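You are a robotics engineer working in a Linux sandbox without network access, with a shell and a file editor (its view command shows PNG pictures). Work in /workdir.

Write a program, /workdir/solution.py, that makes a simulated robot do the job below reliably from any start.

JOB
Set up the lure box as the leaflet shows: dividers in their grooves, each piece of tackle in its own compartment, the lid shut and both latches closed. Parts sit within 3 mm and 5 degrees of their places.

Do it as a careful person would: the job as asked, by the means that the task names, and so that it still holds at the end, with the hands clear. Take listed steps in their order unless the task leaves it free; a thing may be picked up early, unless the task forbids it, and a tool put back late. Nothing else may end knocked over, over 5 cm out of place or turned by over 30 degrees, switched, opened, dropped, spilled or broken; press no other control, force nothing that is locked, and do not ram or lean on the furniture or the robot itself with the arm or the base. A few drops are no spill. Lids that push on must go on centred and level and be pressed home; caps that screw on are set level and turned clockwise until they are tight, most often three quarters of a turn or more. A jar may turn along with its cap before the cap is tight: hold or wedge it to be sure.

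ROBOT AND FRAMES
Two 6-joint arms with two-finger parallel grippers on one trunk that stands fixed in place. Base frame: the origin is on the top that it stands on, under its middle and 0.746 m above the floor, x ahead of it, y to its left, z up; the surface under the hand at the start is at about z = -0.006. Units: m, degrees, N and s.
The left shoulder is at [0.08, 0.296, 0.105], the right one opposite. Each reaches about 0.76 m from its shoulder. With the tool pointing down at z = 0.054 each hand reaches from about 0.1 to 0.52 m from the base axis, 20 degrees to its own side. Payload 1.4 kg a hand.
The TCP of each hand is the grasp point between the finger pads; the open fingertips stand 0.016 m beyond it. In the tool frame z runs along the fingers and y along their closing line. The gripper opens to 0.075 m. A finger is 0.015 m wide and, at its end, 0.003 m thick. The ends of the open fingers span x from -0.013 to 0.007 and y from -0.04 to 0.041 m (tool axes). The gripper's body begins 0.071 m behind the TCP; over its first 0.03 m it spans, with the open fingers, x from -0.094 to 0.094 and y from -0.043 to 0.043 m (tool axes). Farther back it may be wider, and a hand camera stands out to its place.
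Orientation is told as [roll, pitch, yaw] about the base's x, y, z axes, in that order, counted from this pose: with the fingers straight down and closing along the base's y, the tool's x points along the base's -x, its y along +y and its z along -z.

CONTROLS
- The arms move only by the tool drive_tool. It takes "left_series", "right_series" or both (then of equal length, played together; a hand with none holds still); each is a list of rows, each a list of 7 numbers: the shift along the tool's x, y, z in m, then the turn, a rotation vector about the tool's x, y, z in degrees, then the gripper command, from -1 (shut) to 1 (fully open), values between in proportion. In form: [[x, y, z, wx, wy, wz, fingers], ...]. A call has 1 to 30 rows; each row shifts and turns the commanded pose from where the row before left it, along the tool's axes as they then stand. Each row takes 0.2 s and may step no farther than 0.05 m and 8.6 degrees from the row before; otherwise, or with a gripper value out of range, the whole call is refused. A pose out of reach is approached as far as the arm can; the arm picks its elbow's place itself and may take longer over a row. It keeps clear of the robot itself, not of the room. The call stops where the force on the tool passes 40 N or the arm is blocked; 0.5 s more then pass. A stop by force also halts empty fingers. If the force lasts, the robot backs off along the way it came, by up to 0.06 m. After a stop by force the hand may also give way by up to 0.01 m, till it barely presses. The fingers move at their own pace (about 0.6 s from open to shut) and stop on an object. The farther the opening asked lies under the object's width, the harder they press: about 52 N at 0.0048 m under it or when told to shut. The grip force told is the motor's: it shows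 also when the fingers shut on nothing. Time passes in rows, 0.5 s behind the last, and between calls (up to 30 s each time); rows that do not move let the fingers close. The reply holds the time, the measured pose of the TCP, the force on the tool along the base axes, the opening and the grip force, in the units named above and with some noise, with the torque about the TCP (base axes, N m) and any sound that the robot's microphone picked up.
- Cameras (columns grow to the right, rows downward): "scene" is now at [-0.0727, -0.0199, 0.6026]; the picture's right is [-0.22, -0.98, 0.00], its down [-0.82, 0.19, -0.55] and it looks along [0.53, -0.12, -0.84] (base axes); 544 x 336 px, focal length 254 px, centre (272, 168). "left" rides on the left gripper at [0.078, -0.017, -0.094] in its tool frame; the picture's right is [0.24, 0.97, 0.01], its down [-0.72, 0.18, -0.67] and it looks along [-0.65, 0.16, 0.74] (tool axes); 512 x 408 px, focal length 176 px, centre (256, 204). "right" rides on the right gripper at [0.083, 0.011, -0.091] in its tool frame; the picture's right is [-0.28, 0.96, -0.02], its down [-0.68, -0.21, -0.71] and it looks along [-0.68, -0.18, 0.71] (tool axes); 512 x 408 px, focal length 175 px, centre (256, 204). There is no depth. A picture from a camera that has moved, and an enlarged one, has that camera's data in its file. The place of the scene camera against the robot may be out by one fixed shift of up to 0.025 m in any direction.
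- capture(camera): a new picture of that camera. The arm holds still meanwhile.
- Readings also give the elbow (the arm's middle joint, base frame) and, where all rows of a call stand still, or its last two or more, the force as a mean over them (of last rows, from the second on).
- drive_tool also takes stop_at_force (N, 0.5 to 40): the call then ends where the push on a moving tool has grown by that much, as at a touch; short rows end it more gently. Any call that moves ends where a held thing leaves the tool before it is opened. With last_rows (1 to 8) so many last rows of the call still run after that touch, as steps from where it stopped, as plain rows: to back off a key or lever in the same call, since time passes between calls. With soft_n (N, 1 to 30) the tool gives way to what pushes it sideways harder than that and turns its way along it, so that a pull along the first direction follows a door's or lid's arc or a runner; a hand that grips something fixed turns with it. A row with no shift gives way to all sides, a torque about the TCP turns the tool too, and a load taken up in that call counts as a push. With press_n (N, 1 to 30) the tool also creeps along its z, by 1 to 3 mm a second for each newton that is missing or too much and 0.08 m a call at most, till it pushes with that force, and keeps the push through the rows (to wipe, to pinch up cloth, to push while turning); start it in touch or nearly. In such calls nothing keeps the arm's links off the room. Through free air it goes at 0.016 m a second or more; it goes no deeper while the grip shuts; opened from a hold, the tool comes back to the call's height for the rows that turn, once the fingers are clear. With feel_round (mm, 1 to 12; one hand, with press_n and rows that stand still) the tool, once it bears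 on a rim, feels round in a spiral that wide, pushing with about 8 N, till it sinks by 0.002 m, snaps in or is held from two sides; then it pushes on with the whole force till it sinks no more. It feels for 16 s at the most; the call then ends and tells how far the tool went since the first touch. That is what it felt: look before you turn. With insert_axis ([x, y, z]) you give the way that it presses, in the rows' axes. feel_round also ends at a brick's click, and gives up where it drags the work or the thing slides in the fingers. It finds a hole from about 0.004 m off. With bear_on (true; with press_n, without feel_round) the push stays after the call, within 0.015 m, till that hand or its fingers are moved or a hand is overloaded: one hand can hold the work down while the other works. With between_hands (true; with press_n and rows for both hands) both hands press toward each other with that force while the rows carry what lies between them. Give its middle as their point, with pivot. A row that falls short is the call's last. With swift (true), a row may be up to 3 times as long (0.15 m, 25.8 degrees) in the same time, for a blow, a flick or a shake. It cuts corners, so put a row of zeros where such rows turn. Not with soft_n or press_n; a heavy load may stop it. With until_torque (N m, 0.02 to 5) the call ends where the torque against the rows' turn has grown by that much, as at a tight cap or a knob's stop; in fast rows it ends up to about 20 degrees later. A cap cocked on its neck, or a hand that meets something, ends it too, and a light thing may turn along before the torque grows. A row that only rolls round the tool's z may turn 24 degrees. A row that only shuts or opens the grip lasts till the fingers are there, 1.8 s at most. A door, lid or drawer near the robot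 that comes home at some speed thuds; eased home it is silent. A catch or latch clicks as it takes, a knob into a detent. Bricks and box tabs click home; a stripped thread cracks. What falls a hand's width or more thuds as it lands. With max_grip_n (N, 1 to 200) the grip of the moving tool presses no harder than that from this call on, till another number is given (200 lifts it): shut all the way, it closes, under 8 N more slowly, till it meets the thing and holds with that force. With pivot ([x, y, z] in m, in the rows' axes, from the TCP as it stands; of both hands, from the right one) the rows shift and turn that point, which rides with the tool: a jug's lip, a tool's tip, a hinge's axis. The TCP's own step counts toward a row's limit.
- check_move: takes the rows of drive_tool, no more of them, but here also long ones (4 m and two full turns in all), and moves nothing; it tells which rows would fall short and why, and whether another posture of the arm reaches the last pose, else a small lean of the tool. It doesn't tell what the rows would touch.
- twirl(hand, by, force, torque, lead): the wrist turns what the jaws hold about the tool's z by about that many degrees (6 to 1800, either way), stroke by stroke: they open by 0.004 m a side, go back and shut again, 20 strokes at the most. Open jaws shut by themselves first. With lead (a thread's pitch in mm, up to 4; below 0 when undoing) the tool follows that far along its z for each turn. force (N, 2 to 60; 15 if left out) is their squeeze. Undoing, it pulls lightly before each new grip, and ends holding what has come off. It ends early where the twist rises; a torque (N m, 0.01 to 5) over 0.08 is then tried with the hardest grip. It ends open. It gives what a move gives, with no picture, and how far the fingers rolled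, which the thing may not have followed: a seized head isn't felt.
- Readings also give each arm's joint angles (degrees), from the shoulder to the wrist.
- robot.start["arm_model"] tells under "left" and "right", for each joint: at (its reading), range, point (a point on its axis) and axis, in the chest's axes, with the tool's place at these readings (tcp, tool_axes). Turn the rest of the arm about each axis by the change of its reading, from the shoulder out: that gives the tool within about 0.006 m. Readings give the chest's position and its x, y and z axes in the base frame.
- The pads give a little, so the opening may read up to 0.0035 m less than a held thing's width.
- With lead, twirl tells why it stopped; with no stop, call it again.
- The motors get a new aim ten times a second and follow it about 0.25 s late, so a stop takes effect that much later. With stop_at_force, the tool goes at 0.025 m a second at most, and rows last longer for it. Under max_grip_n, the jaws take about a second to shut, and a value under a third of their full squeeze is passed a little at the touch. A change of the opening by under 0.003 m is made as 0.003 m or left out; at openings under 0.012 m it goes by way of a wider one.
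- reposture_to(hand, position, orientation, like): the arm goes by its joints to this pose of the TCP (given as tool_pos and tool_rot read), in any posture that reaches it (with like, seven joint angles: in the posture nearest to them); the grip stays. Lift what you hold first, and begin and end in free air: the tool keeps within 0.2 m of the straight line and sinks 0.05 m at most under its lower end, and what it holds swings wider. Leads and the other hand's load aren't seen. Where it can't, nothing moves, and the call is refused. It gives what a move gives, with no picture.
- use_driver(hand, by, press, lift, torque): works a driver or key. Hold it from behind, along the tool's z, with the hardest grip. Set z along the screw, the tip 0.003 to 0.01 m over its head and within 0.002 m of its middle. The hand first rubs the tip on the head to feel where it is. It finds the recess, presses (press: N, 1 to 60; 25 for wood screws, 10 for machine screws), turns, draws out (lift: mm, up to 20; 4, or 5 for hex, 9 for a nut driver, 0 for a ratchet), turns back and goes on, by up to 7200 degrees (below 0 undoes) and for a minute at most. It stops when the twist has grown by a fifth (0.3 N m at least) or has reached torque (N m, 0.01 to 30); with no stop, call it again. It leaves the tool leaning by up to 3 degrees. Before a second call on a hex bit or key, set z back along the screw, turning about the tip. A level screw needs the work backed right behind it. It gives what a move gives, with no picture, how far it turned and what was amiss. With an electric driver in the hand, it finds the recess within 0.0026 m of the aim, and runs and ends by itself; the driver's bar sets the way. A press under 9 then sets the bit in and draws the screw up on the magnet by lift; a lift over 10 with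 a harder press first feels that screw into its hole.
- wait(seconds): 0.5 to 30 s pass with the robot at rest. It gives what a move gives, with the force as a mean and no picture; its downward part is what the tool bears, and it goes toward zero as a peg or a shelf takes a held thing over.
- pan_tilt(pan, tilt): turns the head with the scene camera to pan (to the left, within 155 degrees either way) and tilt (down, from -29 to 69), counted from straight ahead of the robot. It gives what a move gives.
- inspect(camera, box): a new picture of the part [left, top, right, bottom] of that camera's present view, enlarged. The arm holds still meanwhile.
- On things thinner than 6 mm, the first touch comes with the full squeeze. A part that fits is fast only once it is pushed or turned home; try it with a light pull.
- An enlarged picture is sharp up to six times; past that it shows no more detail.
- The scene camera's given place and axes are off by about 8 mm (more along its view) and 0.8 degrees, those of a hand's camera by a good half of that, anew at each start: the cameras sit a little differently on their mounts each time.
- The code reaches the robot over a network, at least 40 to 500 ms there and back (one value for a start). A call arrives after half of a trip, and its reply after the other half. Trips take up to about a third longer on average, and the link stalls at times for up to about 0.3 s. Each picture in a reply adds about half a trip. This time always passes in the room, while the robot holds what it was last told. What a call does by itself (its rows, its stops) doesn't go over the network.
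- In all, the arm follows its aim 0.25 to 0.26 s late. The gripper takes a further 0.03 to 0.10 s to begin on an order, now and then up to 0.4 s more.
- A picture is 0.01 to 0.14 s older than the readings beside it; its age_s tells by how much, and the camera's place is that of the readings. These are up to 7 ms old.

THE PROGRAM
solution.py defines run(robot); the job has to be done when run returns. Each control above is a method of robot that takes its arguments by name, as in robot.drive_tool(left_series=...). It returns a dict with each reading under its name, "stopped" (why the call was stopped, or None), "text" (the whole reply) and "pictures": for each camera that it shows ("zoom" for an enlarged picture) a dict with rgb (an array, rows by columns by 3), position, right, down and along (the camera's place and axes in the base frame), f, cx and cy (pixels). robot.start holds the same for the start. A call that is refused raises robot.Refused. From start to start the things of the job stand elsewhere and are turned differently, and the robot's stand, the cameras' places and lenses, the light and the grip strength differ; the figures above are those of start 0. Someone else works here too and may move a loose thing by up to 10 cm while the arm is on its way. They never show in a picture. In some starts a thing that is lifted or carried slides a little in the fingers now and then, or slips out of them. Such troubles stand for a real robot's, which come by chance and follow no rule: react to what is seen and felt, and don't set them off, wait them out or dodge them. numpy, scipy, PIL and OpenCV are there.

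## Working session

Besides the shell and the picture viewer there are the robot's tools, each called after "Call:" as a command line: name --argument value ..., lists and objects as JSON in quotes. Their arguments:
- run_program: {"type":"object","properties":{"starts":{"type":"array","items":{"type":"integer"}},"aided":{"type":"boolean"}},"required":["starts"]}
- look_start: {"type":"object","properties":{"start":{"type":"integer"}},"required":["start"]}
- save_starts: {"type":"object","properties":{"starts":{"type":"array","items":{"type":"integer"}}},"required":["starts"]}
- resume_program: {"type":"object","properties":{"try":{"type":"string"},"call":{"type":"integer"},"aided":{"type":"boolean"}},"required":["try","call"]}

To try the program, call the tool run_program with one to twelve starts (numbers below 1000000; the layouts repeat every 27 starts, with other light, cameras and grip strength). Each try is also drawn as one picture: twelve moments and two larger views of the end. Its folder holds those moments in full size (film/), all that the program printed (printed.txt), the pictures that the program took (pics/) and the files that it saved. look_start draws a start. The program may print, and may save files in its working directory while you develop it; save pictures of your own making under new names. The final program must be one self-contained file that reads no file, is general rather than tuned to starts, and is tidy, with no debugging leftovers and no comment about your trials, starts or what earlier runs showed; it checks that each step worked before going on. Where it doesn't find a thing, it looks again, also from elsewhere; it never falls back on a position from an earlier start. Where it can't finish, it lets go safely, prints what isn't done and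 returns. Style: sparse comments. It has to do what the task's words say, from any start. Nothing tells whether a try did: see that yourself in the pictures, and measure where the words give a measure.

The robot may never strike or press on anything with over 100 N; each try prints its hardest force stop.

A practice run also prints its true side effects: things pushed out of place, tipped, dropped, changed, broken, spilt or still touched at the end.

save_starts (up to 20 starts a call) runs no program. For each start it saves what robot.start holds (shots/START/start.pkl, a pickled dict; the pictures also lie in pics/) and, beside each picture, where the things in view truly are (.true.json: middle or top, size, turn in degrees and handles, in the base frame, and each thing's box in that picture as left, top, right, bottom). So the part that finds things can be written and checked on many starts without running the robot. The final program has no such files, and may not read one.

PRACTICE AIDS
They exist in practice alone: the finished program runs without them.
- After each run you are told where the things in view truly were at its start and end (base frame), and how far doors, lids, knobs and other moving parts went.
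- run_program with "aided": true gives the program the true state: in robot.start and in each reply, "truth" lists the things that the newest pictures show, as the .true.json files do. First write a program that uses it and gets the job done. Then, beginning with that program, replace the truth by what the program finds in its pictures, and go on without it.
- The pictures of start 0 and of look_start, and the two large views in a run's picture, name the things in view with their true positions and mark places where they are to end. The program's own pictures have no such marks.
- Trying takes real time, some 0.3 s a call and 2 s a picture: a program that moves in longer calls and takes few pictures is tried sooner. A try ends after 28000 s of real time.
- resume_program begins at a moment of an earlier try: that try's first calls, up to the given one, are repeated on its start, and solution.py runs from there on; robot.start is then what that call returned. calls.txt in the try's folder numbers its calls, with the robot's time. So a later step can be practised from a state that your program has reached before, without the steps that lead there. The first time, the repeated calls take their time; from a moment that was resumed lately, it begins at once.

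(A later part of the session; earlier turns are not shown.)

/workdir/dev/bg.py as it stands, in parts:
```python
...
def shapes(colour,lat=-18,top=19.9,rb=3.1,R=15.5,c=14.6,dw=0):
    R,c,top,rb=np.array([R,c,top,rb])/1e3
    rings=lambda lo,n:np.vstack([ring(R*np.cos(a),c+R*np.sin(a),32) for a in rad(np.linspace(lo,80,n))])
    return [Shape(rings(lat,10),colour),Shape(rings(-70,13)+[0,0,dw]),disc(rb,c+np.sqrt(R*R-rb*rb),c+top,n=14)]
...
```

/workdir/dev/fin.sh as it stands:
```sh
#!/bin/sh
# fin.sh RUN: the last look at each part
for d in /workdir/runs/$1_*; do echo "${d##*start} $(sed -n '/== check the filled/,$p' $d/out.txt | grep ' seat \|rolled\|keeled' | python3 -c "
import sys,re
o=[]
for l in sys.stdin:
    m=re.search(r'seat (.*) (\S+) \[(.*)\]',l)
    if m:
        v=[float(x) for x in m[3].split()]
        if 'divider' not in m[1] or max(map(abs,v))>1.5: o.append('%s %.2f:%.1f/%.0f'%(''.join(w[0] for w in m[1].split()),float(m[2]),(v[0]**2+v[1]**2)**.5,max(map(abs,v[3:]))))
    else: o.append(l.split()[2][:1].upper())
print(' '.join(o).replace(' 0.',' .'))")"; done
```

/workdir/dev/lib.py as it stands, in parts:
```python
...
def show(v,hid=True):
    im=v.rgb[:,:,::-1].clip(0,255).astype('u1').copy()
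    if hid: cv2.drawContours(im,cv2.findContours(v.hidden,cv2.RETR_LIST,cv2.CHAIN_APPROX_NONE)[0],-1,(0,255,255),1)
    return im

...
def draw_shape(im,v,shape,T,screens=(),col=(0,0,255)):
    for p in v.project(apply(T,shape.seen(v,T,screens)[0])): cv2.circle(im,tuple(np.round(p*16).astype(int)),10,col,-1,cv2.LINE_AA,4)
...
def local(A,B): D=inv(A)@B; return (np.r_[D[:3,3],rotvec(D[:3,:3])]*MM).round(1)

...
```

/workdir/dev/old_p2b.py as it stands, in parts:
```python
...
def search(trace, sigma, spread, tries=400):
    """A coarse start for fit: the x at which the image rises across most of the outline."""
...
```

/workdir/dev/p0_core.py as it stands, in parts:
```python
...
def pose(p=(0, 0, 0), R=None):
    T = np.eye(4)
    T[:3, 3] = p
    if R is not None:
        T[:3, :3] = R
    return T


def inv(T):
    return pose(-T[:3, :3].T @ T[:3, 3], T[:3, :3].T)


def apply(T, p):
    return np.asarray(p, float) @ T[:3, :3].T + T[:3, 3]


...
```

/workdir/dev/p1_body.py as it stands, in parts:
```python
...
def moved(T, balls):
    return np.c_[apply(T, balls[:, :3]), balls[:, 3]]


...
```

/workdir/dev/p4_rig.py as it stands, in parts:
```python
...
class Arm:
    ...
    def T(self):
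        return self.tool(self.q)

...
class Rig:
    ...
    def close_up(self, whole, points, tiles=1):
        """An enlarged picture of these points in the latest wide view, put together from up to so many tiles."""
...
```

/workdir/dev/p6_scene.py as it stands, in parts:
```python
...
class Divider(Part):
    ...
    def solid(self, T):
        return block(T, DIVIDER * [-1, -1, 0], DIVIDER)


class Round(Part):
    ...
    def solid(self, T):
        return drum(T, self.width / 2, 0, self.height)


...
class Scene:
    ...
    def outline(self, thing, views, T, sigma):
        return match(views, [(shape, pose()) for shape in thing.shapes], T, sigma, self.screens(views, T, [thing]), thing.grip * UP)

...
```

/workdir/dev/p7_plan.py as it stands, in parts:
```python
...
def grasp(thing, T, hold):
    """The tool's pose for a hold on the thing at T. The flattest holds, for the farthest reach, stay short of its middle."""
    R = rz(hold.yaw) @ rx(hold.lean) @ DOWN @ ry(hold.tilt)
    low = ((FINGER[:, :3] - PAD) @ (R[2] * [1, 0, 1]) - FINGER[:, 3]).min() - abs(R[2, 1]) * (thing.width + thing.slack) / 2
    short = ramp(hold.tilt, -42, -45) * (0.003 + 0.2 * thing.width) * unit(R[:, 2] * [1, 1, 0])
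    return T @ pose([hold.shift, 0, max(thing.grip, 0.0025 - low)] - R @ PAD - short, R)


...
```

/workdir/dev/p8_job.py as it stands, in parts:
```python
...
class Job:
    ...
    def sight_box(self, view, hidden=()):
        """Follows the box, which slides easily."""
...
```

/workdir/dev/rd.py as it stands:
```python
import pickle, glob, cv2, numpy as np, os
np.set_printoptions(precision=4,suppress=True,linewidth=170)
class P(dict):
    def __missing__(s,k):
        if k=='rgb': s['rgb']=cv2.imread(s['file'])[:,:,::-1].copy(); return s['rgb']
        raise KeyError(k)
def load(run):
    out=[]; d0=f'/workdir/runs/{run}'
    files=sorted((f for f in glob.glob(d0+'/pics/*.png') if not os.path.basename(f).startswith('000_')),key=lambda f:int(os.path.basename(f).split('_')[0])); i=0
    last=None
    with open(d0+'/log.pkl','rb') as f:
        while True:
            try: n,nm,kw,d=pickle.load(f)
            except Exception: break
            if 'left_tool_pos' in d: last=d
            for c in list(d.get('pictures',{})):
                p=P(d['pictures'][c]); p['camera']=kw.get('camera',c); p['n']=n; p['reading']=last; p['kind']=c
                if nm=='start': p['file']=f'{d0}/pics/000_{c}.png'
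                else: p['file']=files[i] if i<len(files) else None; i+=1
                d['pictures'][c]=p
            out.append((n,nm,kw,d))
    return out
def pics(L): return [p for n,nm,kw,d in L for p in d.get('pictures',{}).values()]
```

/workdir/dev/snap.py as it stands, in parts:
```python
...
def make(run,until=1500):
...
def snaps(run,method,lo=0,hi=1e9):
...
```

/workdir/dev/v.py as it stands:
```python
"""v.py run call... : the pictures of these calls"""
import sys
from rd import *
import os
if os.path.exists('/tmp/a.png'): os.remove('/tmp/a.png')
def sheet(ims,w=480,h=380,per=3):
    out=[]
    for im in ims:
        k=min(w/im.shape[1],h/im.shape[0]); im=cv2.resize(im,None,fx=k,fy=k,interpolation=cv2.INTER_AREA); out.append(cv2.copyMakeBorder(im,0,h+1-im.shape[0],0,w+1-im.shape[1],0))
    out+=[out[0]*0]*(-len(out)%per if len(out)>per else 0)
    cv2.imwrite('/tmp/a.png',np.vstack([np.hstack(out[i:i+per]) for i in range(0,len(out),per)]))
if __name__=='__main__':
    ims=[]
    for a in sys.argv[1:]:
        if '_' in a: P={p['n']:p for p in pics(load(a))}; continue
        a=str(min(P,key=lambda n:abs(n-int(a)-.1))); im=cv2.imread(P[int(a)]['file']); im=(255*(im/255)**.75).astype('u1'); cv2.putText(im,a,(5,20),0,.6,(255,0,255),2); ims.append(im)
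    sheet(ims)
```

```bash
cd /workdir; python3 dev/st.py 056 2>&1 | cut -c1-420; sh dev/fin.sh 056 | cut -c1-330; grep "==" runs/056_start447/out.txt | tail -9;  grep "==" runs/056_start450/out.txt | tail -9
```

```text
437 923 | d4@142 NO: SLIDE:rack + | d6@283 SLIDE:box 8 | rb@341 SLIDE:box 6 T:red bobber is not where it was many | st@525 SLIDE:box 9 | wc@754 SLIDE:box 7+ | bb@824 SLIDE:rack  | sl@874 H:thud | ll@895 H:click+
445 1985 | d5@198 SLIDE:rack  T:der does not go into its place+ many T:der does not go into its place++++++++++++++ FAILED: | hc@1900 T: does not come down onto table+++++++++++++++++ FAILED:
446 814 | d4@135 SLIDE:rack + | st@414 SLIDE:box 8 many | bc@619 T:not get hold of blue crankbait | bb@708 SLIDE:box 1 | bb@726 SLIDE:rack  | sl@761 H:thud | ll@784 H:click+
447 4990 | rb@248 T:red bobber is not where it was | oc@450 SLIDE:box 8+ | fb@712 NO:+ T:divider is out of reach NO:+ T:divider is out of reach NO:+ T:divider is out of reach many NO:+ T:divider is out of reach NO:+ T:divider is out of reach NO:+ T:divider is out of reach NO:+ T:divider is out of reach NO:+ T:divider is out of reach NO:+ T:divider is out of reach NO:+ T:divider is out of reach NO:+ T:divider is out o
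448 612 | rb@216 T:e is no free way for right arm | sl@556 H:thud | ll@579 H:click+
449 775 | d6@183 SLIDE:rack  | yb@378 T: not get hold of yellow bobber | ls@483 NO:+ | bb@696 SLIDE:rack  | sl@726 H:thud | ll@747 H:click+
450 4169 | fb@641 NO:+ T:divider is out of reach NO:+ T:divider is out of reach NO:+ T:divider is out of reach many NO:+ T:divider is out of reach NO:+ T:divider is out of reach NO:+ T:divider is out of reach NO:+ T:divider is out of reach NO:+ T:divider is out of reach NO:+ T:divider is out of reach NO:+ T:divider is out of reach NO:+ T:divider is out of reach NO:+ T:divider is out of reach NO:+ T:divider is out of 
451 657 | d6@208 SLIDE:rack  | sl@601 H:thud | ll@624 H:click+
452 698 | st@331 T:swivel tub is not where it was many | sl@648 H:thud | ll@670 H:click+
437 d .62:0.9/1 d .76:0.6/0 d .70:0.1/0 rb .58:1.7/0 sst .68:1.8/0 yb .58:0.3/0 st .65:0.8/0 ls .39:1.4/0 oc .49:2.4/0 bc .45:0.5/0 wc .46:1.0/0 oc .47:1.5/0 oc .50:0.8/0
445 
446 d .55:0.3/0 rb .56:2.0/0 sst .45:1.0/0 yb .63:0.7/0 st .51:1.1/0 ls .41:0.1/0 oc .56:1.2/0 bc .49:0.5/0 wc .56:0.3/1
447 d .53:0.3/0 d .47:0.5/0 d .41:0.4/0 rb .65:0.5/0 sst .66:0.7/0 yb .61:0.5/0 st .54:1.4/0 ls .37:1.0/0 oc .55:2.1/1 bc .59:1.1/1 wc .63:0.6/0 d .54:0.4/0 d .53:0.2/0 d .55:0.8/0 d .48:0.9/0 rb .67:0.5/0 sst .66:0.7/0 yb .60:0.5/0 st .54:1.4/0 ls .35:0.8/0 oc .55:2.0/1 bc .59:1.0/1 wc .64:0.6/0 d .56:0.8/1 d .52:0.2/0 d .59:0.
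448 rb .54:0.9/0 sst .57:0.5/0 yb .57:0.9/0 st .53:1.2/0 ls .33:0.8/0 oc .42:0.3/0 bc .41:0.6/1 wc .40:0.7/0
449 d .69:0.4/1 d .58:0.3/0 rb .63:1.3/0 sst .64:1.2/0 yb .62:1.5/0 st .66:0.9/0 ls .30:0.9/0 oc .52:0.2/0 bc .56:0.8/0 wc .57:1.3/0
450 d .57:0.4/0 d .48:0.7/0 d .58:0.2/1 d .65:0.1/1 rb .60:0.8/0 sst .61:0.7/0 yb .57:0.2/0 st .60:1.3/0 ls .29:1.7/0 oc .52:1.3/0 bc .57:0.6/0 wc .56:0.6/1 d .58:0.3/0 d .47:0.8/0 d .58:0.2/1 d .66:0.3/1 rb .61:0.8/0 sst .61:0.7/0 yb .58:0.1/0 st .61:1.3/0 ls .27:1.8/0 oc .53:1.2/0 bc .57:0.6/0 wc .55:0.7/0 d .57:0.4/0 d .48:0.
451 rb .68:0.6/0 sst .69:0.3/0 yb .66:1.6/0 st .55:1.3/0 ls .35:1.0/0 oc .53:1.7/0 bc .49:0.8/0 wc .51:0.9/0
452 d .47:1.1/0 d .61:0.8/0 rb .64:0.9/0 sst .60:0.6/0 yb .64:0.2/0 st .44:0.4/0 ls .38:1.3/0 oc .49:1.3/1 bc .54:0.9/0 wc .56:1.2/2
671 1156 == put the box back
688 1212 == put the divider block back
688 1212 == check the filled box
4935 7571 == put the box back
4935 7571 == put the divider block back
4935 7571 == shut the lid
4941 7606 == close the left latch
4966 7663 == close the right latch
4989 7713 == move the hands clear
616 1130 == put the box back
616 1130 == put the divider block back
616 1130 == check the filled box
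4110 7439 == put the box back
4110 7439 == put the divider block back
4110 7439 == shut the lid
4119 7472 == close the left latch
4145 7530 == close the right latch
4168 7584 == move the hands clear
```

```bash
cd /workdir && for r in 447 450; do sed -n '/== check the filled/,$p' runs/056_start$r/out.txt | grep "seat divider" | head -12 | cut -c1-100; echo; grep "seat divider" runs/056_start$r/out.txt | head -12 | cut -c1-100; done; grep -h "seat divider" runs/049*/out.txt runs/046*/out.txt | python3 -c "
import sys,re,numpy as np
v=np.array([[float(x) for x in re.search(r'\[(.*)\]',l)[1].split()] for l in sys.stdin]); print(len(v)); print(np.percentile(v,[0,1,10,50,90,99,100],axis=0).round(1))"
```

```text
691 1219 seat divider 0.561 [-0.2 -0.1  0.5 -0.1  0.3  0.1] 
692 1219 seat divider 0.486 [ 0.1  0.2  1.2 -0.3  0.   0.2] 
693 1219 seat divider 0.526 [ 0.2 -0.2  2.2  0.   0.1  0.1] 
694 1219 seat divider 0.618 [-0.4 -0.5  0.1 -0.5  0.1  0.1] 
695 1219 seat divider 0.466 [ 0.5  0.2  3.1 -0.4  0.2  0.1] 
696 1219 seat divider 0.407 [ 0.3  0.2  2.6 -0.2  0.2  0.2] 
926 1550 seat divider 0.613 [-0.2 -0.   1.  -0.1  0.3  0. ] 
927 1550 seat divider 0.537 [ 0.2  0.3  1.7 -0.4 -0.   0.2] 
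928 1550 seat divider 0.528 [ 0.2 -0.   2.2 -0.1  0.1  0.1] 
929 1550 seat divider 0.574 [-0.4 -0.2  0.9 -0.4  0.2  0.1] 
930 1550 seat divider 0.551 [ 0.7  0.4  3.7 -0.5  0.3  0.2] 
931 1550 seat divider 0.476 [ 0.8  0.3  3.4 -0.4  0.3  0.3] 

81 152 seat divider 0.798 [-0.  -0.1 -0.4  0.1  0.2  0.1] 
107 198 seat divider 0.781 [ 0.2  0.1  1.2 -0.2  0.2 -0.1] 
133 242 seat divider 0.794 [ 0.5  0.2  1.8 -0.2  0.1  0.1] 
156 288 seat divider 0.757 [ 0.2  0.1 -0.3  0.1  0.1 -0. ] 
183 334 seat divider 0.781 [ 0.1  0.2  2.2 -0.2  0.2 -0.1] 
211 381 seat divider 0.719 [ 0.1  0.   2.5 -0.3  0.3 -0.3] 
214 384 seat divider 0.769 [-0.2  0.2  3.  -0.3  0.1 -0.3] 
237 417 seat divider 0.781 [ 0.1  0.1  1.7 -0.2  0.1 -0.1] 
240 424 seat divider 0.669 [-0.3 -0.1  0.4  0.   0.3  0. ] 
241 424 seat divider 0.681 [ 0.2 -0.1  0.5 -0.2  0.2  0. ] 
242 424 seat divider 0.616 [ 0.4  0.3  2.  -0.2  0.2 -0.1] 
243 424 seat divider 0.755 [ 0.4 -0.1  0.5 -0.5  0.3 -0.2] 
620 1142 seat divider 0.651 [-0.1  0.5 -1.3  0.1  0.2 -0.2] 
621 1142 seat divider 0.567 [ 0.3  0.2  2.3  0.   0.2 -0. ] 
622 1142 seat divider 0.478 [ 0.7  0.1  2.5 -0.1  0.3  0.1] 
623 1142 seat divider 0.580 [-0.  -0.2  2.8 -0.2  0.6 -0.1] 
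624 1142 seat divider 0.555 [ 0.3 -0.2  1.3 -0.3  0.   0.1] 
625 1142 seat divider 0.651 [-0.   0.1  2.2 -0.6  0.1 -0.2] 
855 1465 seat divider 0.657 [-0.1  0.5 -1.3  0.1  0.1 -0.2] 
856 1465 seat divider 0.582 [ 0.3  0.1  2.5  0.1  0.1 -0. ] 
857 1465 seat divider 0.469 [ 0.8  0.2  2.7 -0.   0.4  0.1] 
858 1465 seat divider 0.583 [-0.1 -0.2  3.  -0.2  0.6 -0. ] 
859 1465 seat divider 0.560 [ 0.2 -0.1  1.  -0.3  0.   0.1] 
860 1465 seat divider 0.657 [-0.   0.3  2.1 -0.7 -0.  -0.3] 

72 136 seat divider 0.740 [ 0.5 -0.1  0.1 -0.   0.3 -0. ] 
107 197 seat divider 0.707 [ 0.1  0.   0.9 -0.2  0.4 -0.1] 
134 248 seat divider 0.666 [ 0.6  0.   1.9 -0.3  0.4 -0.2] 
161 303 seat divider 0.706 [ 0.2 -0.2 -0.2  0.1  0.3  0. ] 
186 350 seat divider 0.681 [ 0.2  0.   1.7 -0.2  0.3 -0.4] 
213 403 seat divider 0.620 [ 0.7 -0.2  1.6 -0.6  0.2 -0.1] 
216 409 seat divider 0.634 [ 0.   0.4 -0.6  0.2  0.2 -0.1] 
217 409 seat divider 0.615 [ 0.6  0.   3.  -0.   0.2 -0.2] 
218 409 seat divider 0.505 [ 0.7 -0.1  1.6 -0.1  0.2  0.1] 
219 409 seat divider 0.599 [ 0.2 -0.2  2.4 -0.3  0.5 -0. ] 
220 409 seat divider 0.591 [ 0.5 -0.1  1.2 -0.3  0.1  0.1] 
221 409 seat divider 0.651 [ 0.3 -0.3  1.  -0.7  0.1 -0.2] 
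301
[[-2.5 -0.7 -1.9 -0.9 -0.4 -0.7]
 [-1.3 -0.6 -1.2 -0.7 -0.3 -0.6]
 [-0.4 -0.2 -0.1 -0.4 -0.1 -0.3]
 [ 0.   0.1  1.1 -0.2  0.1  0. ]
 [ 0.4  0.3  2.2  0.1  0.3  0.2]
 [ 0.7  0.5  3.3  0.3  0.5  0.4]
 [ 1.2  0.6  3.8  0.6  0.6  0.5]]
```

```bash
cd /workdir && sed -n '/== fit divider 4/,$p' runs/056_start445/out.txt | head -64 | cut -c1-140
```

```text
165 273 == fit divider 4
165 273 plan divider 9.521 14.000 6.792
166 281 go right [-106.   62.   28.   79.  -49.  -76.] 14 None
167 281 found red bobber [ 0.443 -0.734 -0.005] 0.000 0.278 0.522
167 281 rolled 0.337 -0.306 0.004 0.194
167 281 found yellow bobber [ 0.162 -0.74  -0.004] 0.000 0.304 0.278
167 281 rolled 0.322 0.430 0.016 107.699
167 281 found yellow bobber [ 0.225 -0.734 -0.005] 0.000 0.256 0.140
167 281 found yellow bobber [ 0.293 -0.727 -0.004] 0.000 0.244 -0.081
167 281 rack [ 0.037 -0.823 -0.004] 65.454 0.412 False 0.844 18
167 281 take divider 5.319 right (-51, 0, 0, 270) 6.108 moved [ 3.  -2.1  0.   0.   0.   0.1] 
172 295 gripped None 0.001 1.700 [-4.5, -12.4, 1.0]
174 302 go right [-79.   7. 113.  43. -48. -68.] 2 None
175 302 box right 0.570 0.570 [ 0.5  0.2 -0.2  0.   0.   0.1]
179 302 box scene 0.611 0.610 [-0.4 -0.4  0.   0.   0.  -0.1]
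179 302 held 0.577 [ 0.3  0.   1.5 -0.4 -0.1 -0.2] 
182 307 hover [ 0.047  0.578 44.155]
183 309 down 0.031 None [1.598 1.091 2.566] [-0.6, -0.6, 2.8]
184 311 down 0.014 None [-0.012  1.219  0.56 ] [-1.6, -0.9, 3.0]
185 313 down 0.003 None [0.344 1.534 0.968] [0.3, -0.7, 3.4]
186 315 home [ 0.485  1.379 -0.961] [0.1, 0.2, 7.0]
187 318 set [0.621 1.475 0.355]
190 322 box right 0.569 0.572 [ 0.4 -0.5 -0.1  0.   0.  -0. ]
191 322 seat divider 0.656 [-0.6  0.   0.9 -0.1 -0.2 -0.2] 
191 322 == fit divider 5
191 322 plan divider -inf 13.760 -inf
192 327 go right [-125.    0.   65.   75.    0.    0.] 2 None
198 328 SLIDE rack 7.450 [ 22.7  10.4   0.    0.    0.  -30. ] (-22, 0, 0, 180) 10.175 []
199 340 go right [-92.  50.  45.  64.   9.  21.] 2 None
200 340 rolled 0.110 1.684 -0.090 106.889
200 340 found yellow bobber [ 0.122 -0.746 -0.005] 0.000 0.174 0.000
200 340 rolled 0.110 1.684 -0.090 106.889
200 340 found yellow bobber [ 0.122 -0.746 -0.005] 0.000 0.174 0.000
200 340 rolled 0.110 1.684 -0.090 106.889
200 340 found yellow bobber [ 0.122 -0.746 -0.005] 0.000 0.174 0.000
200 340 rack [ 0.032 -0.824 -0.004] 64.950 0.597 False 0.979 21
200 340 take rack 10.175 right (-22, 0, 0, 180) 8.340 moved [-2.9  4.5  0.   0.   0.  -0.5] 
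205 355 gripped None 0.001 59.400 [-0.7, 0.3, 1.1]
206 361 slid [-0.9  1.  -0.9 -0.4 -0.2 -0.3] [-1.0, -8.7, -0.1]
209 365 rolled 0.161 -0.087 -0.100 0.236
209 365 found yellow bobber [ 0.111 -0.728 -0.005] 0.000 0.197 0.140
209 365 rolled 0.728 0.742 -0.851 102.197
209 365 found yellow bobber [ 0.11  -0.724  0.015] -36.174 0.166 0.728
209 365 rack [ 0.038 -0.799 -0.005] 35.822 0.578 False 0.891 14
209 365 after [ 0.4 -1.2 -0.7  0.   0.   0.4]
209 365 plan divider 9.704 13.760 11.984
210 376 go right [-101.   49.   48.   62.  -21.  -43.] 10 None
211 376 found red bobber [ 0.402 -0.736 -0.005] 0.000 0.521 0.641
211 376 found split shot tub [ 0.331 -0.806 -0.005] 0.000 0.504 0.565
211 376 found yellow bobber [ 0.164 -0.741 -0.005] 0.000 0.478 0.471
211 376 rack [ 0.041 -0.799 -0.005] 36.138 0.476 False 0.901 17
211 376 take divider 9.704 right (-30, 0, 0, 270) 9.704 moved [ 1.9 -1.7 -0.   0.   0.   0.3] 
217 388 gripped None 0.001 1.700 [3.9, 11.9, 0.3]
219 396 go right [-48.   4. 110.  43. -20. -40.] 10 None
220 396 box right 0.526 0.525 [-0.9 -0.3  0.   0.   0.  -0. ]
224 396 box scene 0.568 0.568 [ 0.2 -0.4  0.   0.   0.  -0.2]
224 396 held 0.589 [ 0.2  4.7 -0.4  0.9 -0.  -0.1] 
230 405 hover [-0.865 -0.254 43.591]
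231 407 down 0.031 None [-1.482 -0.419  6.177] [0.8, -1.9, 9.9]
233 409 box right 0.550 0.550 [-0.3 -0.2 -0.   0.   0.   0.1]
237 409 box scene 0.573 0.574 [ 0.3 -0.1  0.   0.   0.  -0.1]
237 409 held 0.632 [ 0.1  1.6 -1.   1.4 -0.1  0.1] 
241 416 hover [-0.242  0.777 44.198]
242 418 down 0.031 None [ 0.073 -0.395  4.258] [2.8, -1.9, 9.5]
```

```bash
cd /workdir && sed -n '/== fit divider 5/,$p' runs/056_start445/out.txt | grep "held\|down\|TROUBLE" | head -24 | cut -c1-100; cd dev; python3 v.py 056_start445 220 221 223 234 236 247
```

```text
224 396 held 0.589 [ 0.2  4.7 -0.4  0.9 -0.  -0.1] 
231 407 down 0.031 None [-1.482 -0.419  6.177] [0.8, -1.9, 9.9]
237 409 held 0.632 [ 0.1  1.6 -1.   1.4 -0.1  0.1] 
242 418 down 0.031 None [ 0.073 -0.395  4.258] [2.8, -1.9, 9.5]
244 421 down 0.014 None [ 0.991  0.767 18.216] [-0.7, 0.5, 15.7]
250 424 held 0.691 [ 0.3  0.7 -0.3 -0.3 -0.5  0.5] 
255 433 down 0.031 None [-0.006 -1.279  2.013] [0.2, 0.6, 5.5]
256 435 down 0.014 None [ 0.002 -0.538 16.997] [-2.4, -0.4, 15.8]
262 438 held 0.689 [ 0.1  0.7 -0.6 -0.2 -0.3  0.4] 
267 447 down 0.031 None [-0.736  0.323  1.297] [0.6, -1.3, 3.9]
268 448 down 0.014 None [ 0.255 -0.492 17.047] [-1.0, 1.0, 15.3]
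274 451 held 0.693 [ 0.2 -0.   0.1 -0.  -0.2  0.2] 
278 459 down 0.031 None [ 0.526 -0.061  1.268] [-1.5, -1.0, 4.9]
279 461 down 0.014 None [ 0.22  -0.272 16.88 ] [-1.5, -1.0, 16.5]
285 464 held 0.666 [-0.   0.7 -0.5  0.5 -0.1  0.1] 
288 470 down 0.031 None [-0.49   0.89   1.214] [-0.7, -0.8, 3.5]
289 472 down 0.014 None [ 0.074  0.358 16.559] [-0.3, 0.5, 15.4]
295 474 held 0.673 [0.2 0.4 0.1 0.2 0.  0. ] 
300 484 down 0.031 None [0.291 0.119 0.819] [1.0, 0.9, 3.3]
301 485 down 0.014 None [ 0.916 -0.635 15.893] [-0.3, 0.1, 14.5]
307 488 held 0.677 [ 0.2  0.1  0.4  0.1 -0.1  0.1] 
312 497 down 0.031 None [-0.556  0.463  0.614] [-1.4, -0.3, 3.2]
313 499 down 0.014 None [-0.416 -0.009 16.347] [-0.6, 0.0, 16.3]
314 502 TROUBLE the divider does not go into its place
```

View /tmp/a.png

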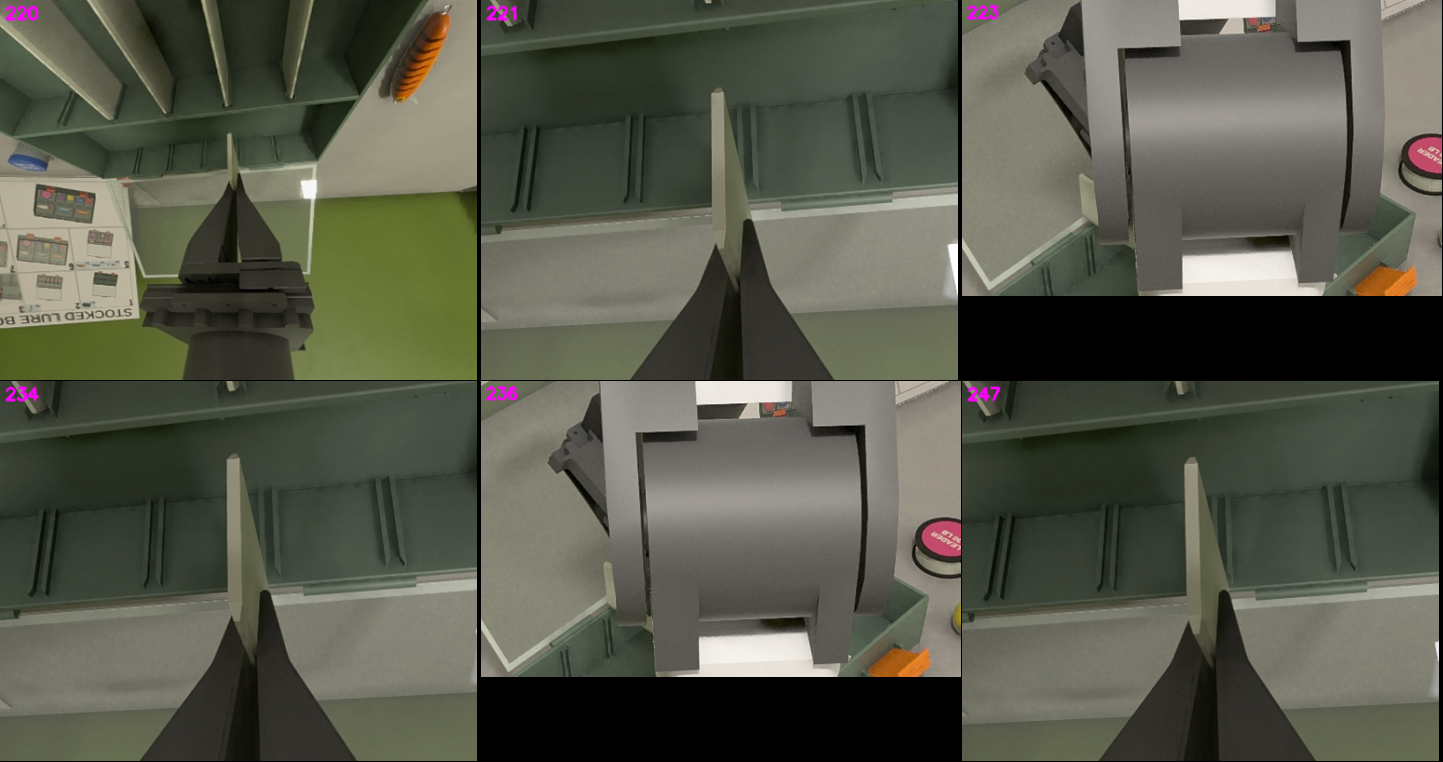

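```bash
cd /workdir/dev && time python3 -c "
from snap import *
make('056_start445',320)"; cat > k40.py <<'E'
from snap import *
from v import sheet
ims=[]
for i,job,(th,hold,ob) in snaps('056_start445','sight_held',170,320):
    if i not in (174,219,232,306): print(i,end=' '); continue
    arm,G=hold.arm,grasp(th,pose(),hold); before=arm.T@job.offset@inv(G); nominal=arm.T@inv(G)
    wide=job.rig.wide(arm.side); job.sight_box(wide,[th.solid(before)])
    v=job.rig.close_up(wide,moved(before, th.balls + [0, 0, 0, 0.015]))
    print(i,hold[2:6],'before vs nominal',local(nominal,before),'cam in divider',apply(inv(before),v.T[:3,3]).round(4))
    im=show(v); draw_shape(im,v,th.shapes[0],before,[],(0,255,0)); draw_shape(im,v,th.shapes[0],nominal,[],(255,0,0)); ims.append(im)
    for dy in (-.018,-.012,-.006,0,.006,.012,.018):
        print('  %3.0f'%(dy*1e3),*['%s %.2f'%(local(nominal,S)[1:4],q) for dz in(-.005,0,.005) for S,q in [job.scene.outline(th,[v],nominal@pose([0,dy,dz]),[0.0006, 0.002, 0.002, 0.03, 0.012, 0.01])]])
sheet(ims,640,510,2)
E
python3 k40.py; cat p5_match.py
```

```text
056_start445 320 320 89
174 (-51, 0, 0, 90) before vs nominal [ 0.  -1.1 -0.3 -0.3 -0.   0. ] cam in divider [-0.0153 -0.145   0.0326]
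  -18 [-15.4  -4.1  -0.5] 0.27 [-15.4   1.8   1.2] 0.31 [-14.6   5.2  -0.7] 0.44
  -12 [-9.7 -4.  -0. ] 0.28 [-8.6  3.  -1.3] 0.51 [-8.9  3.9 -0. ] 0.49
   -6 [-4.3 -2.4  0.6] 0.35 [-4.1  2.  -0.8] 0.56 [-5.1  2.3 -0.8] 0.55
    0 [ 1.1 -4.3  0.5] 0.32 [-0.3  1.1 -0.5] 0.58 [-1.2  1.5 -0.5] 0.58
    6 [ 5.8 -0.3  0.1] 0.57 [ 4.7 -0.  -0. ] 0.57 [3.6 0.4 0.1] 0.58
   12 [10.8 -1.6  0.8] 0.58 [ 9.8 -1.1  0.7] 0.58 [ 7.9  0.9 -1.7] 0.44
   18 [15.2 -2.5  1.1] 0.55 [14.3 -2.2  1.2] 0.56 [18.8  4.6  0.5] 0.09
219 (-30, 0, 0, 90) before vs nominal [-0.   1.1  1.2  0.3 -0.   0. ] cam in divider [-0.0153 -0.1316  0.083 ]
  -18 [-18.4  -6.9   0.4] 0.04 [-17.    1.1  -0.3] 0.24 [-17.7   3.9  -0.6] 0.25
  -12 [-11.8  -4.    0. ] 0.24 [-13.4  -0.4  -0.6] 0.22 [-12.9   3.    0.1] 0.24
   -6 [-3.  -4.7  0.2] 0.24 [0.3 3.9 0. ] 0.52 [-1.7  6.6  0.2] 0.53
    0 [ 2.3 -3.7  0. ] 0.31 [4.1 1.7 1.1] 0.56 [1.9 4.  0.9] 0.56
    6 [ 8.3 -2.1 -0.1] 0.59 [ 7.  -0.   1.3] 0.59 [5.4 1.2 1.2] 0.59
   12 [11.5 -4.2  0.8] 0.58 [10.1 -2.3  2. ] 0.59 [ 7.9 -0.5  1.5] 0.59
   18 [15.4 -6.8  2.1] 0.57 [12.6 -4.8  1.2] 0.57 [14.8  4.   0. ] 0.37
232 (-30, 0, 0, 90) before vs nominal [ 0.   5.8  0.9  1.2  0.1 -0. ] cam in divider [-0.0155 -0.1355  0.0856]
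  -18 [-18.7  -4.2   0.3] 0.21 [-17.1   0.9  -1.6] 0.20 [-16.4   5.3  -0.8] 0.28
  -12 [-9.3 -1.5 -0.6] 0.26 [-11.6   0.9  -0.5] 0.27 [-4.3  8.2  0. ] 0.57
   -6 [-4.3 -5.5  0.1] 0.26 [0.4 3.5 0.1] 0.58 [-1.6  5.9 -0.1] 0.60
    0 [ 5.2 -0.6  0. ] 0.60 [ 3.3  1.7 -0.1] 0.64 [2.2 3.4 1. ] 0.63
    6 [ 8.5 -2.3  1. ] 0.62 [ 6.7 -0.5  0.9] 0.63 [4.  1.5 0.2] 0.64
   12 [11.2 -4.5  0.4] 0.62 [ 9.7 -2.7  1.2] 0.63 [7.7 0.2 0.6] 0.61
   18 [14.5 -6.8  1.2] 0.59 [12.5 -5.2  1. ] 0.61 [14.8  3.3  0.6] 0.40
245 257 269 280 290 302 314 

# ---------------------------------------------------------------- matching outlines

class Shape:
    """Points along the edges of a convex solid. Its tint names a layer that is stronger inside than around it.

    It shows only from its side: a direction, and the least cosine between that and the line of sight.
    """

    def __init__(self, points, tint=None, side=(UP, -2)):
        self.points, self.tint, self.side, hull, rows = points, tint, side, ConvexHull(points), []
        for i, k in np.argwhere(hull.neighbors > np.arange(len(hull.neighbors))[:, None]):
            faces = hull.equations[[i, hull.neighbors[i, k]], :3]
            a, b = points[np.delete(hull.simplices[i], k)]
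            if faces[0] @ faces[1] < 0.9999:
                n = max(1, int((75 if len(points) < 20 else 35) * np.sqrt(norm(b - a))))
                rows += [[a + (b - a) * (j + 0.5) / n, unit(b - a), *faces] for j in range(n)]
        self.edges = np.array(rows)

    def seen(self, view, T, screens):
        """The edge points that the view shows, and what each asks of the edge field."""
        P, along, one, other = self.edges.transpose(1, 0, 2)
        sight = unit(apply(inv(T), view.T[:3, 3]) - P)
        facing = (sight * one).sum(1) > 0, (sight * other).sum(1) > 0
        rim = facing[0] != facing[1]
        keep = (rim | (facing[0] & ((one * other).sum(1) < 0.92))) & (sight @ self.side[0] > self.side[1])
        W = apply(T, P[keep])
        keep[keep] = view.shows(np.clip(view.project(W), -9, 9999), 2) & ~behind(W + 0.003 * unit(view.T[:3, 3] - W), view.T[:3, 3], screens)
        out = np.cross(along, sight)[keep]
        out *= np.sign((out * (one + other)[keep]).sum(1))[:, None]
        x, y = unit((out @ T[:3, :3].T @ view.T[:3, :3])[:, :2]).T
        share = rim[keep] * (0.6 if self.tint else 0.0)
        weight = norm(out, axis=1) * np.where(rim[keep], 1, 0.6)
        return P[keep], np.c_[(1 - share) * (x * x - y * y), (1 - share) * 2 * x * y, -share * x, -share * y] * weight[:, None], weight.sum()


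def edge_field(view, tint, blur):
    """For each pixel, the direction of the edges near it (as a doubled angle) and the slope of a layer."""
    def slope(image):
        return [cv2.Sobel(image, -1, 1 - k, k) / 8 for k in (0, 1)]

    if (tint, 0) not in view.layers:
        x, y = slope(view.logs)
        power = (x * x + y * y).mean(2)
        total = power + 6 * np.median(power) + 0.006 ** 2 + 0.25 * cv2.dilate(power, np.ones((5, 5)))
        # Under a wide blur, smooth shading would outweigh the edges.
        shading = 6 * cv2.morphologyEx(power, cv2.MORPH_OPEN, np.ones((9, 9)))
        u, v = slope(layer(view, tint or 'light'))
        steep = cv2.dilate(np.hypot(u, v), np.ones((5, 5))) + 0.04
        view.layers[tint, 0] = [np.dstack([1.25 * (x * x - y * y).mean(2) / t, 2.5 * (x * y).mean(2) / t, u / steep, v / steep])
                                for t in (total, total + shading)]
    if (tint, blur) not in view.layers:
        view.layers[tint, blur] = cv2.GaussianBlur(view.layers[tint, 0][blur > 2], (0, 0), blur) * np.float32(np.hypot(1, blur / 1.3))
    return view.layers[tint, blur]


def match(views, parts, T, sigma, screens=(), pivot=(0, 0, 0)):
    """Fits the outlines of parts, each (shape, pose in the thing), for a thing that is near T.

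    sigma is the doubt about T: shifts along and turns about its own axes at the pivot.
    Returns the pose and how well the edges agree (up to 1).
    """
    rng, sigma, P0 = np.random.default_rng(0), np.asarray(sigma, float), pose(pivot)
    mean, cov = np.zeros(6), np.eye(6) * 1.7
    span = np.vstack([corners(block(T @ at, s.points.min(0), s.points.max(0))) for s, at in parts])
    views = [view.cropped(np.c_[span, np.full(len(span), 0.012 + 3 * sigma[:3].max())]) for view in views]
    for count in [320] + [160] * 21 + [1]:
        X = mean + rng.normal(size=(count, 6)) @ np.linalg.cholesky(cov).T * (np.arange(count) > 0)[:, None]
        poses = np.tile(np.eye(4), (count, 1, 1))
        poses[:, :3, 3], poses[:, :3, :3] = (X * sigma)[:, :3], Rotation.from_rotvec((X * sigma)[:, 3:]).as_matrix()
        poses = T @ P0 @ poses @ inv(P0)
        hiding = list(screens) + [block(poses[0] @ at, s.points.min(0), s.points.max(0)) for s, at in parts if len(s.points) < 20]
        value, quality = -(X * X).sum(1) / 2, []
        for view in views:
            M, got, most = np.float32(inv(view.T) @ poses), 0.0, 1e-6
            for shape, at in parts:
                P, wanted, weight = shape.seen(view, poses[0] @ at, hiding if len(parts) > 1 else screens)
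                if len(P):
                    uv = view.pixels(np.float32(apply(at, P)) @ M[:, :3, :3].transpose(0, 2, 1) + M[:, None, :3, 3])
                    blur = 2 ** int(np.clip(np.log2(0.5 * np.median(norm(uv.std(0), axis=1)) + 1e-6), 0, 4))
                    got, most = got + (sample(edge_field(view, shape.tint, blur), uv) * wanted).sum((1, 2)), most + weight
            value = value + 40 * got / max(most, 40)
            quality += [got[0] / most] if most > 15 else []
        best = X[np.argsort(-value)[:20]]
        cov = 0.35 * cov + 0.6 * (best - mean).T @ (best - mean) / len(best)
        mean = np.average(best, axis=0, weights=1 / np.arange(3, 3 + len(best)))
    return poses[0], np.mean(quality or [0.0])


def best_fit(fits):
    return max(fits, key=lambda fit: fit[1])
real	1m23.328s
user	1m20.272s
sys	0m2.106s
```

View /tmp/a.png

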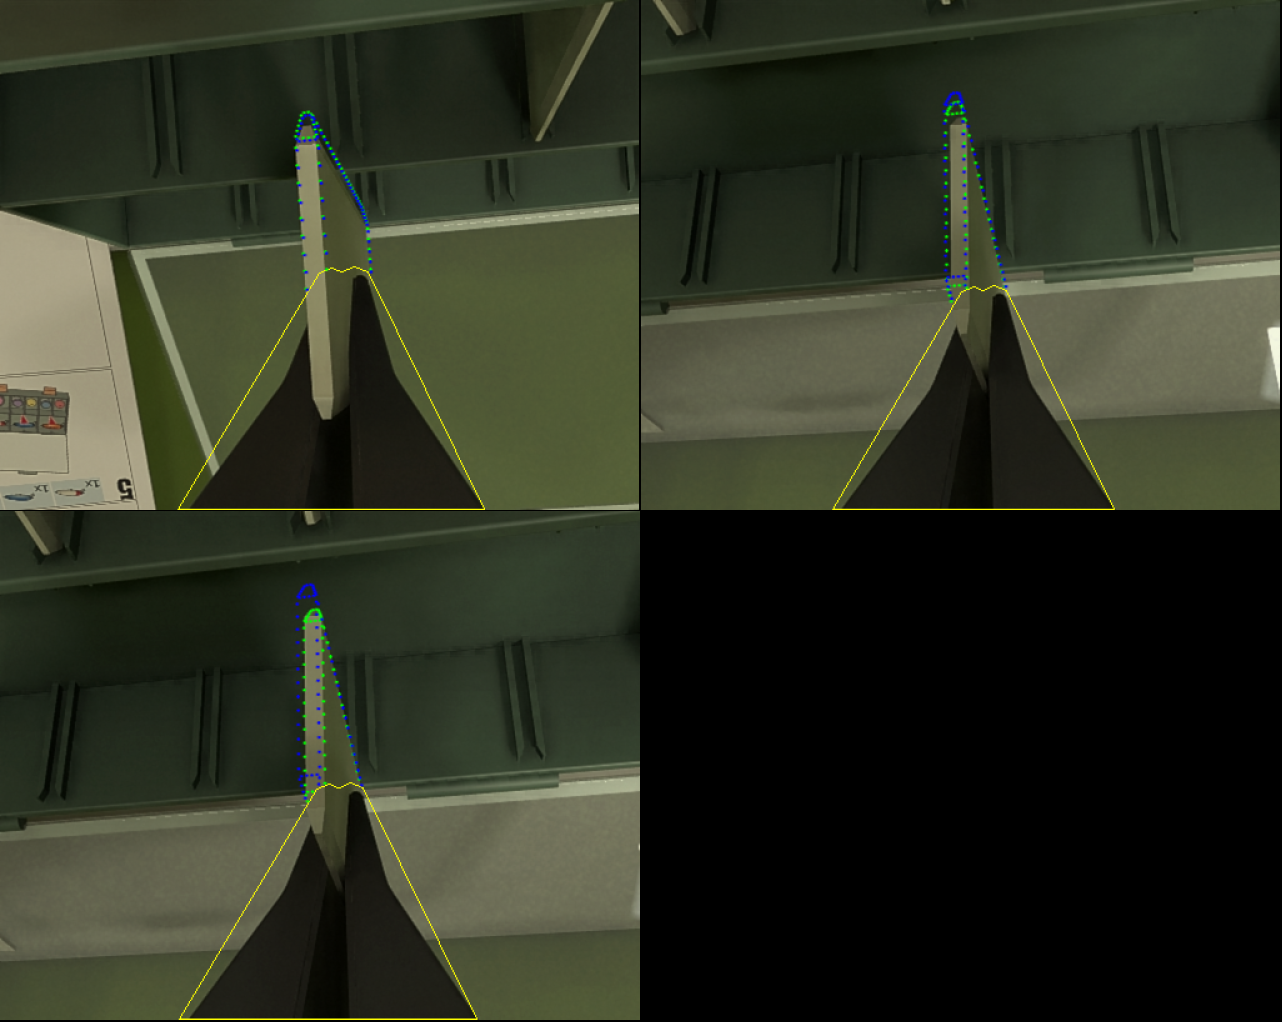

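```bash
cd /workdir/dev && grep -n "def view" -A16 p4_rig.py; grep -n "def parts" -A8 p4_rig.py; grep -n "def hand_parts" -A16 p1_body.py; ls ../runs/*/snaps.pkl | awk -F/ '{printf "%s ",$3}' | sed 's/_start/_/g'
```

```text
395:    def view(self, camera, pic, white=None):
396-        view = View(pic, None)
397-        view.camera, view.told = camera, camera_pose(pic)
398-        if camera != 'scene':
399-            arm = self.arms[camera]
400-            arm.update(joints_near(camera, arm.read, view.told @ inv(self.known.mount[camera]), 0.5))
401-            view.q = arm.links
402-        view.T = self.known.camera(view)
403-        for side, arm in self.arms.items():
404-            for k, part in enumerate(arm.parts()):
405-                if side != camera or k != 6:
406-                    view.hide(part, 0.002 if side == camera and k < 6 else 0.008)
407-        for solid in FRAME * (camera == 'scene'):
408-            view.hide(corners(solid))
409-        view.white = table_colour(view) if white is None else white
410-        return view
411-
228:    def parts(self, q=None):
229-        T, links = link_parts(self.side, self.q if q is None else q, self.stand)
230-        return [moved(T, part) for part in hand_parts(self.side, self.width)] + links
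231-
232-    def solve(self, T, margin=1.0):
233-        q = ik(self.side, inv(self.stand) @ T)
234-        if q is None:
235-            return None
236-        read = q - self.errors
81:def hand_parts(side, width):
82-    finger, heel, flip = FINGER + [0, width / 2, 0, 0], HEEL + [0, width / 2, 0, 0], [1, -1, 1, 1]
83-    return [finger, finger * flip, heel, heel * flip, PALM, BARREL, STALK[side]]
84-
85-
86-def link_parts(side, q, stand):
87-    """The tool's pose, and the wrist, forearm and upper arm."""
88-    T, (_, shoulder, elbow, wrist, knuckle, _), axes = chain(side, q)
89-    crook = elbow + 0.06 * rot(rad(FORE_BEND - 90) * axes[1]) @ unit(wrist - elbow)
90-    joint = np.array([[*wrist, 0.045], [*knuckle, 0.04], [*(knuckle - 0.06 * axes[4]), 0.042]])
91-    parts = [joint, beads([*crook, 0.05], [*wrist, 0.036], 7), beads([*shoulder, 0.042], [*elbow, 0.048], 7)]
92-    return stand @ T, [moved(stand, part) for part in parts]
93-
94-
95-GUARDED = np.vstack([beads([-3, 32, -3, 16], [-84, 49, -65, 16], 5), beads([-2, 52, -58, 13], [-52, 51, -70, 13], 4)])
96-GUARDED = np.vstack([GUARDED, GUARDED * [1, -1, 1, 1], beads([-27, -4, -130, 15], [85, 18, -112, 15], 5)]) / 1000
97-RODS = np.array([[0, 0, 0, 0, 0, 32, 52], [14, 0, 75, -178, 0, 530, 20], [-160, 0, 580, -150, 0, 640, 130],
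028_108 028_119 029_110 029_114 029_116 029_118 030_111 030_114 031_111 031_113 031_114 031_121 034_216 034_218 034_219 034_220 034_222 034_223 034_224 034_225 035_226 035_227 035_231 035_233 035_234 037_232 037_235 037_236 037_237 037_238 037_240 037_241 037_242 038_216 038_217 038_218 038_219 038_221 038_223 038_225 038_228 038_229 039_216 039_219 039_221 039_231 039_238 039_241 039_242 040_219 040_241 040_266 040_300 040_302 040_303 040_304 040_306 040_307 041_302 041_304 041_307 041_416 041_417 041_418 041_419 041_420 041_421 042_307 042_426 043_420 043_423 043_424 043_426 046_427 046_428 046_429 046_430 046_431 046_432 046_434 046_435 046_436 049_437 049_445 056_445 
```

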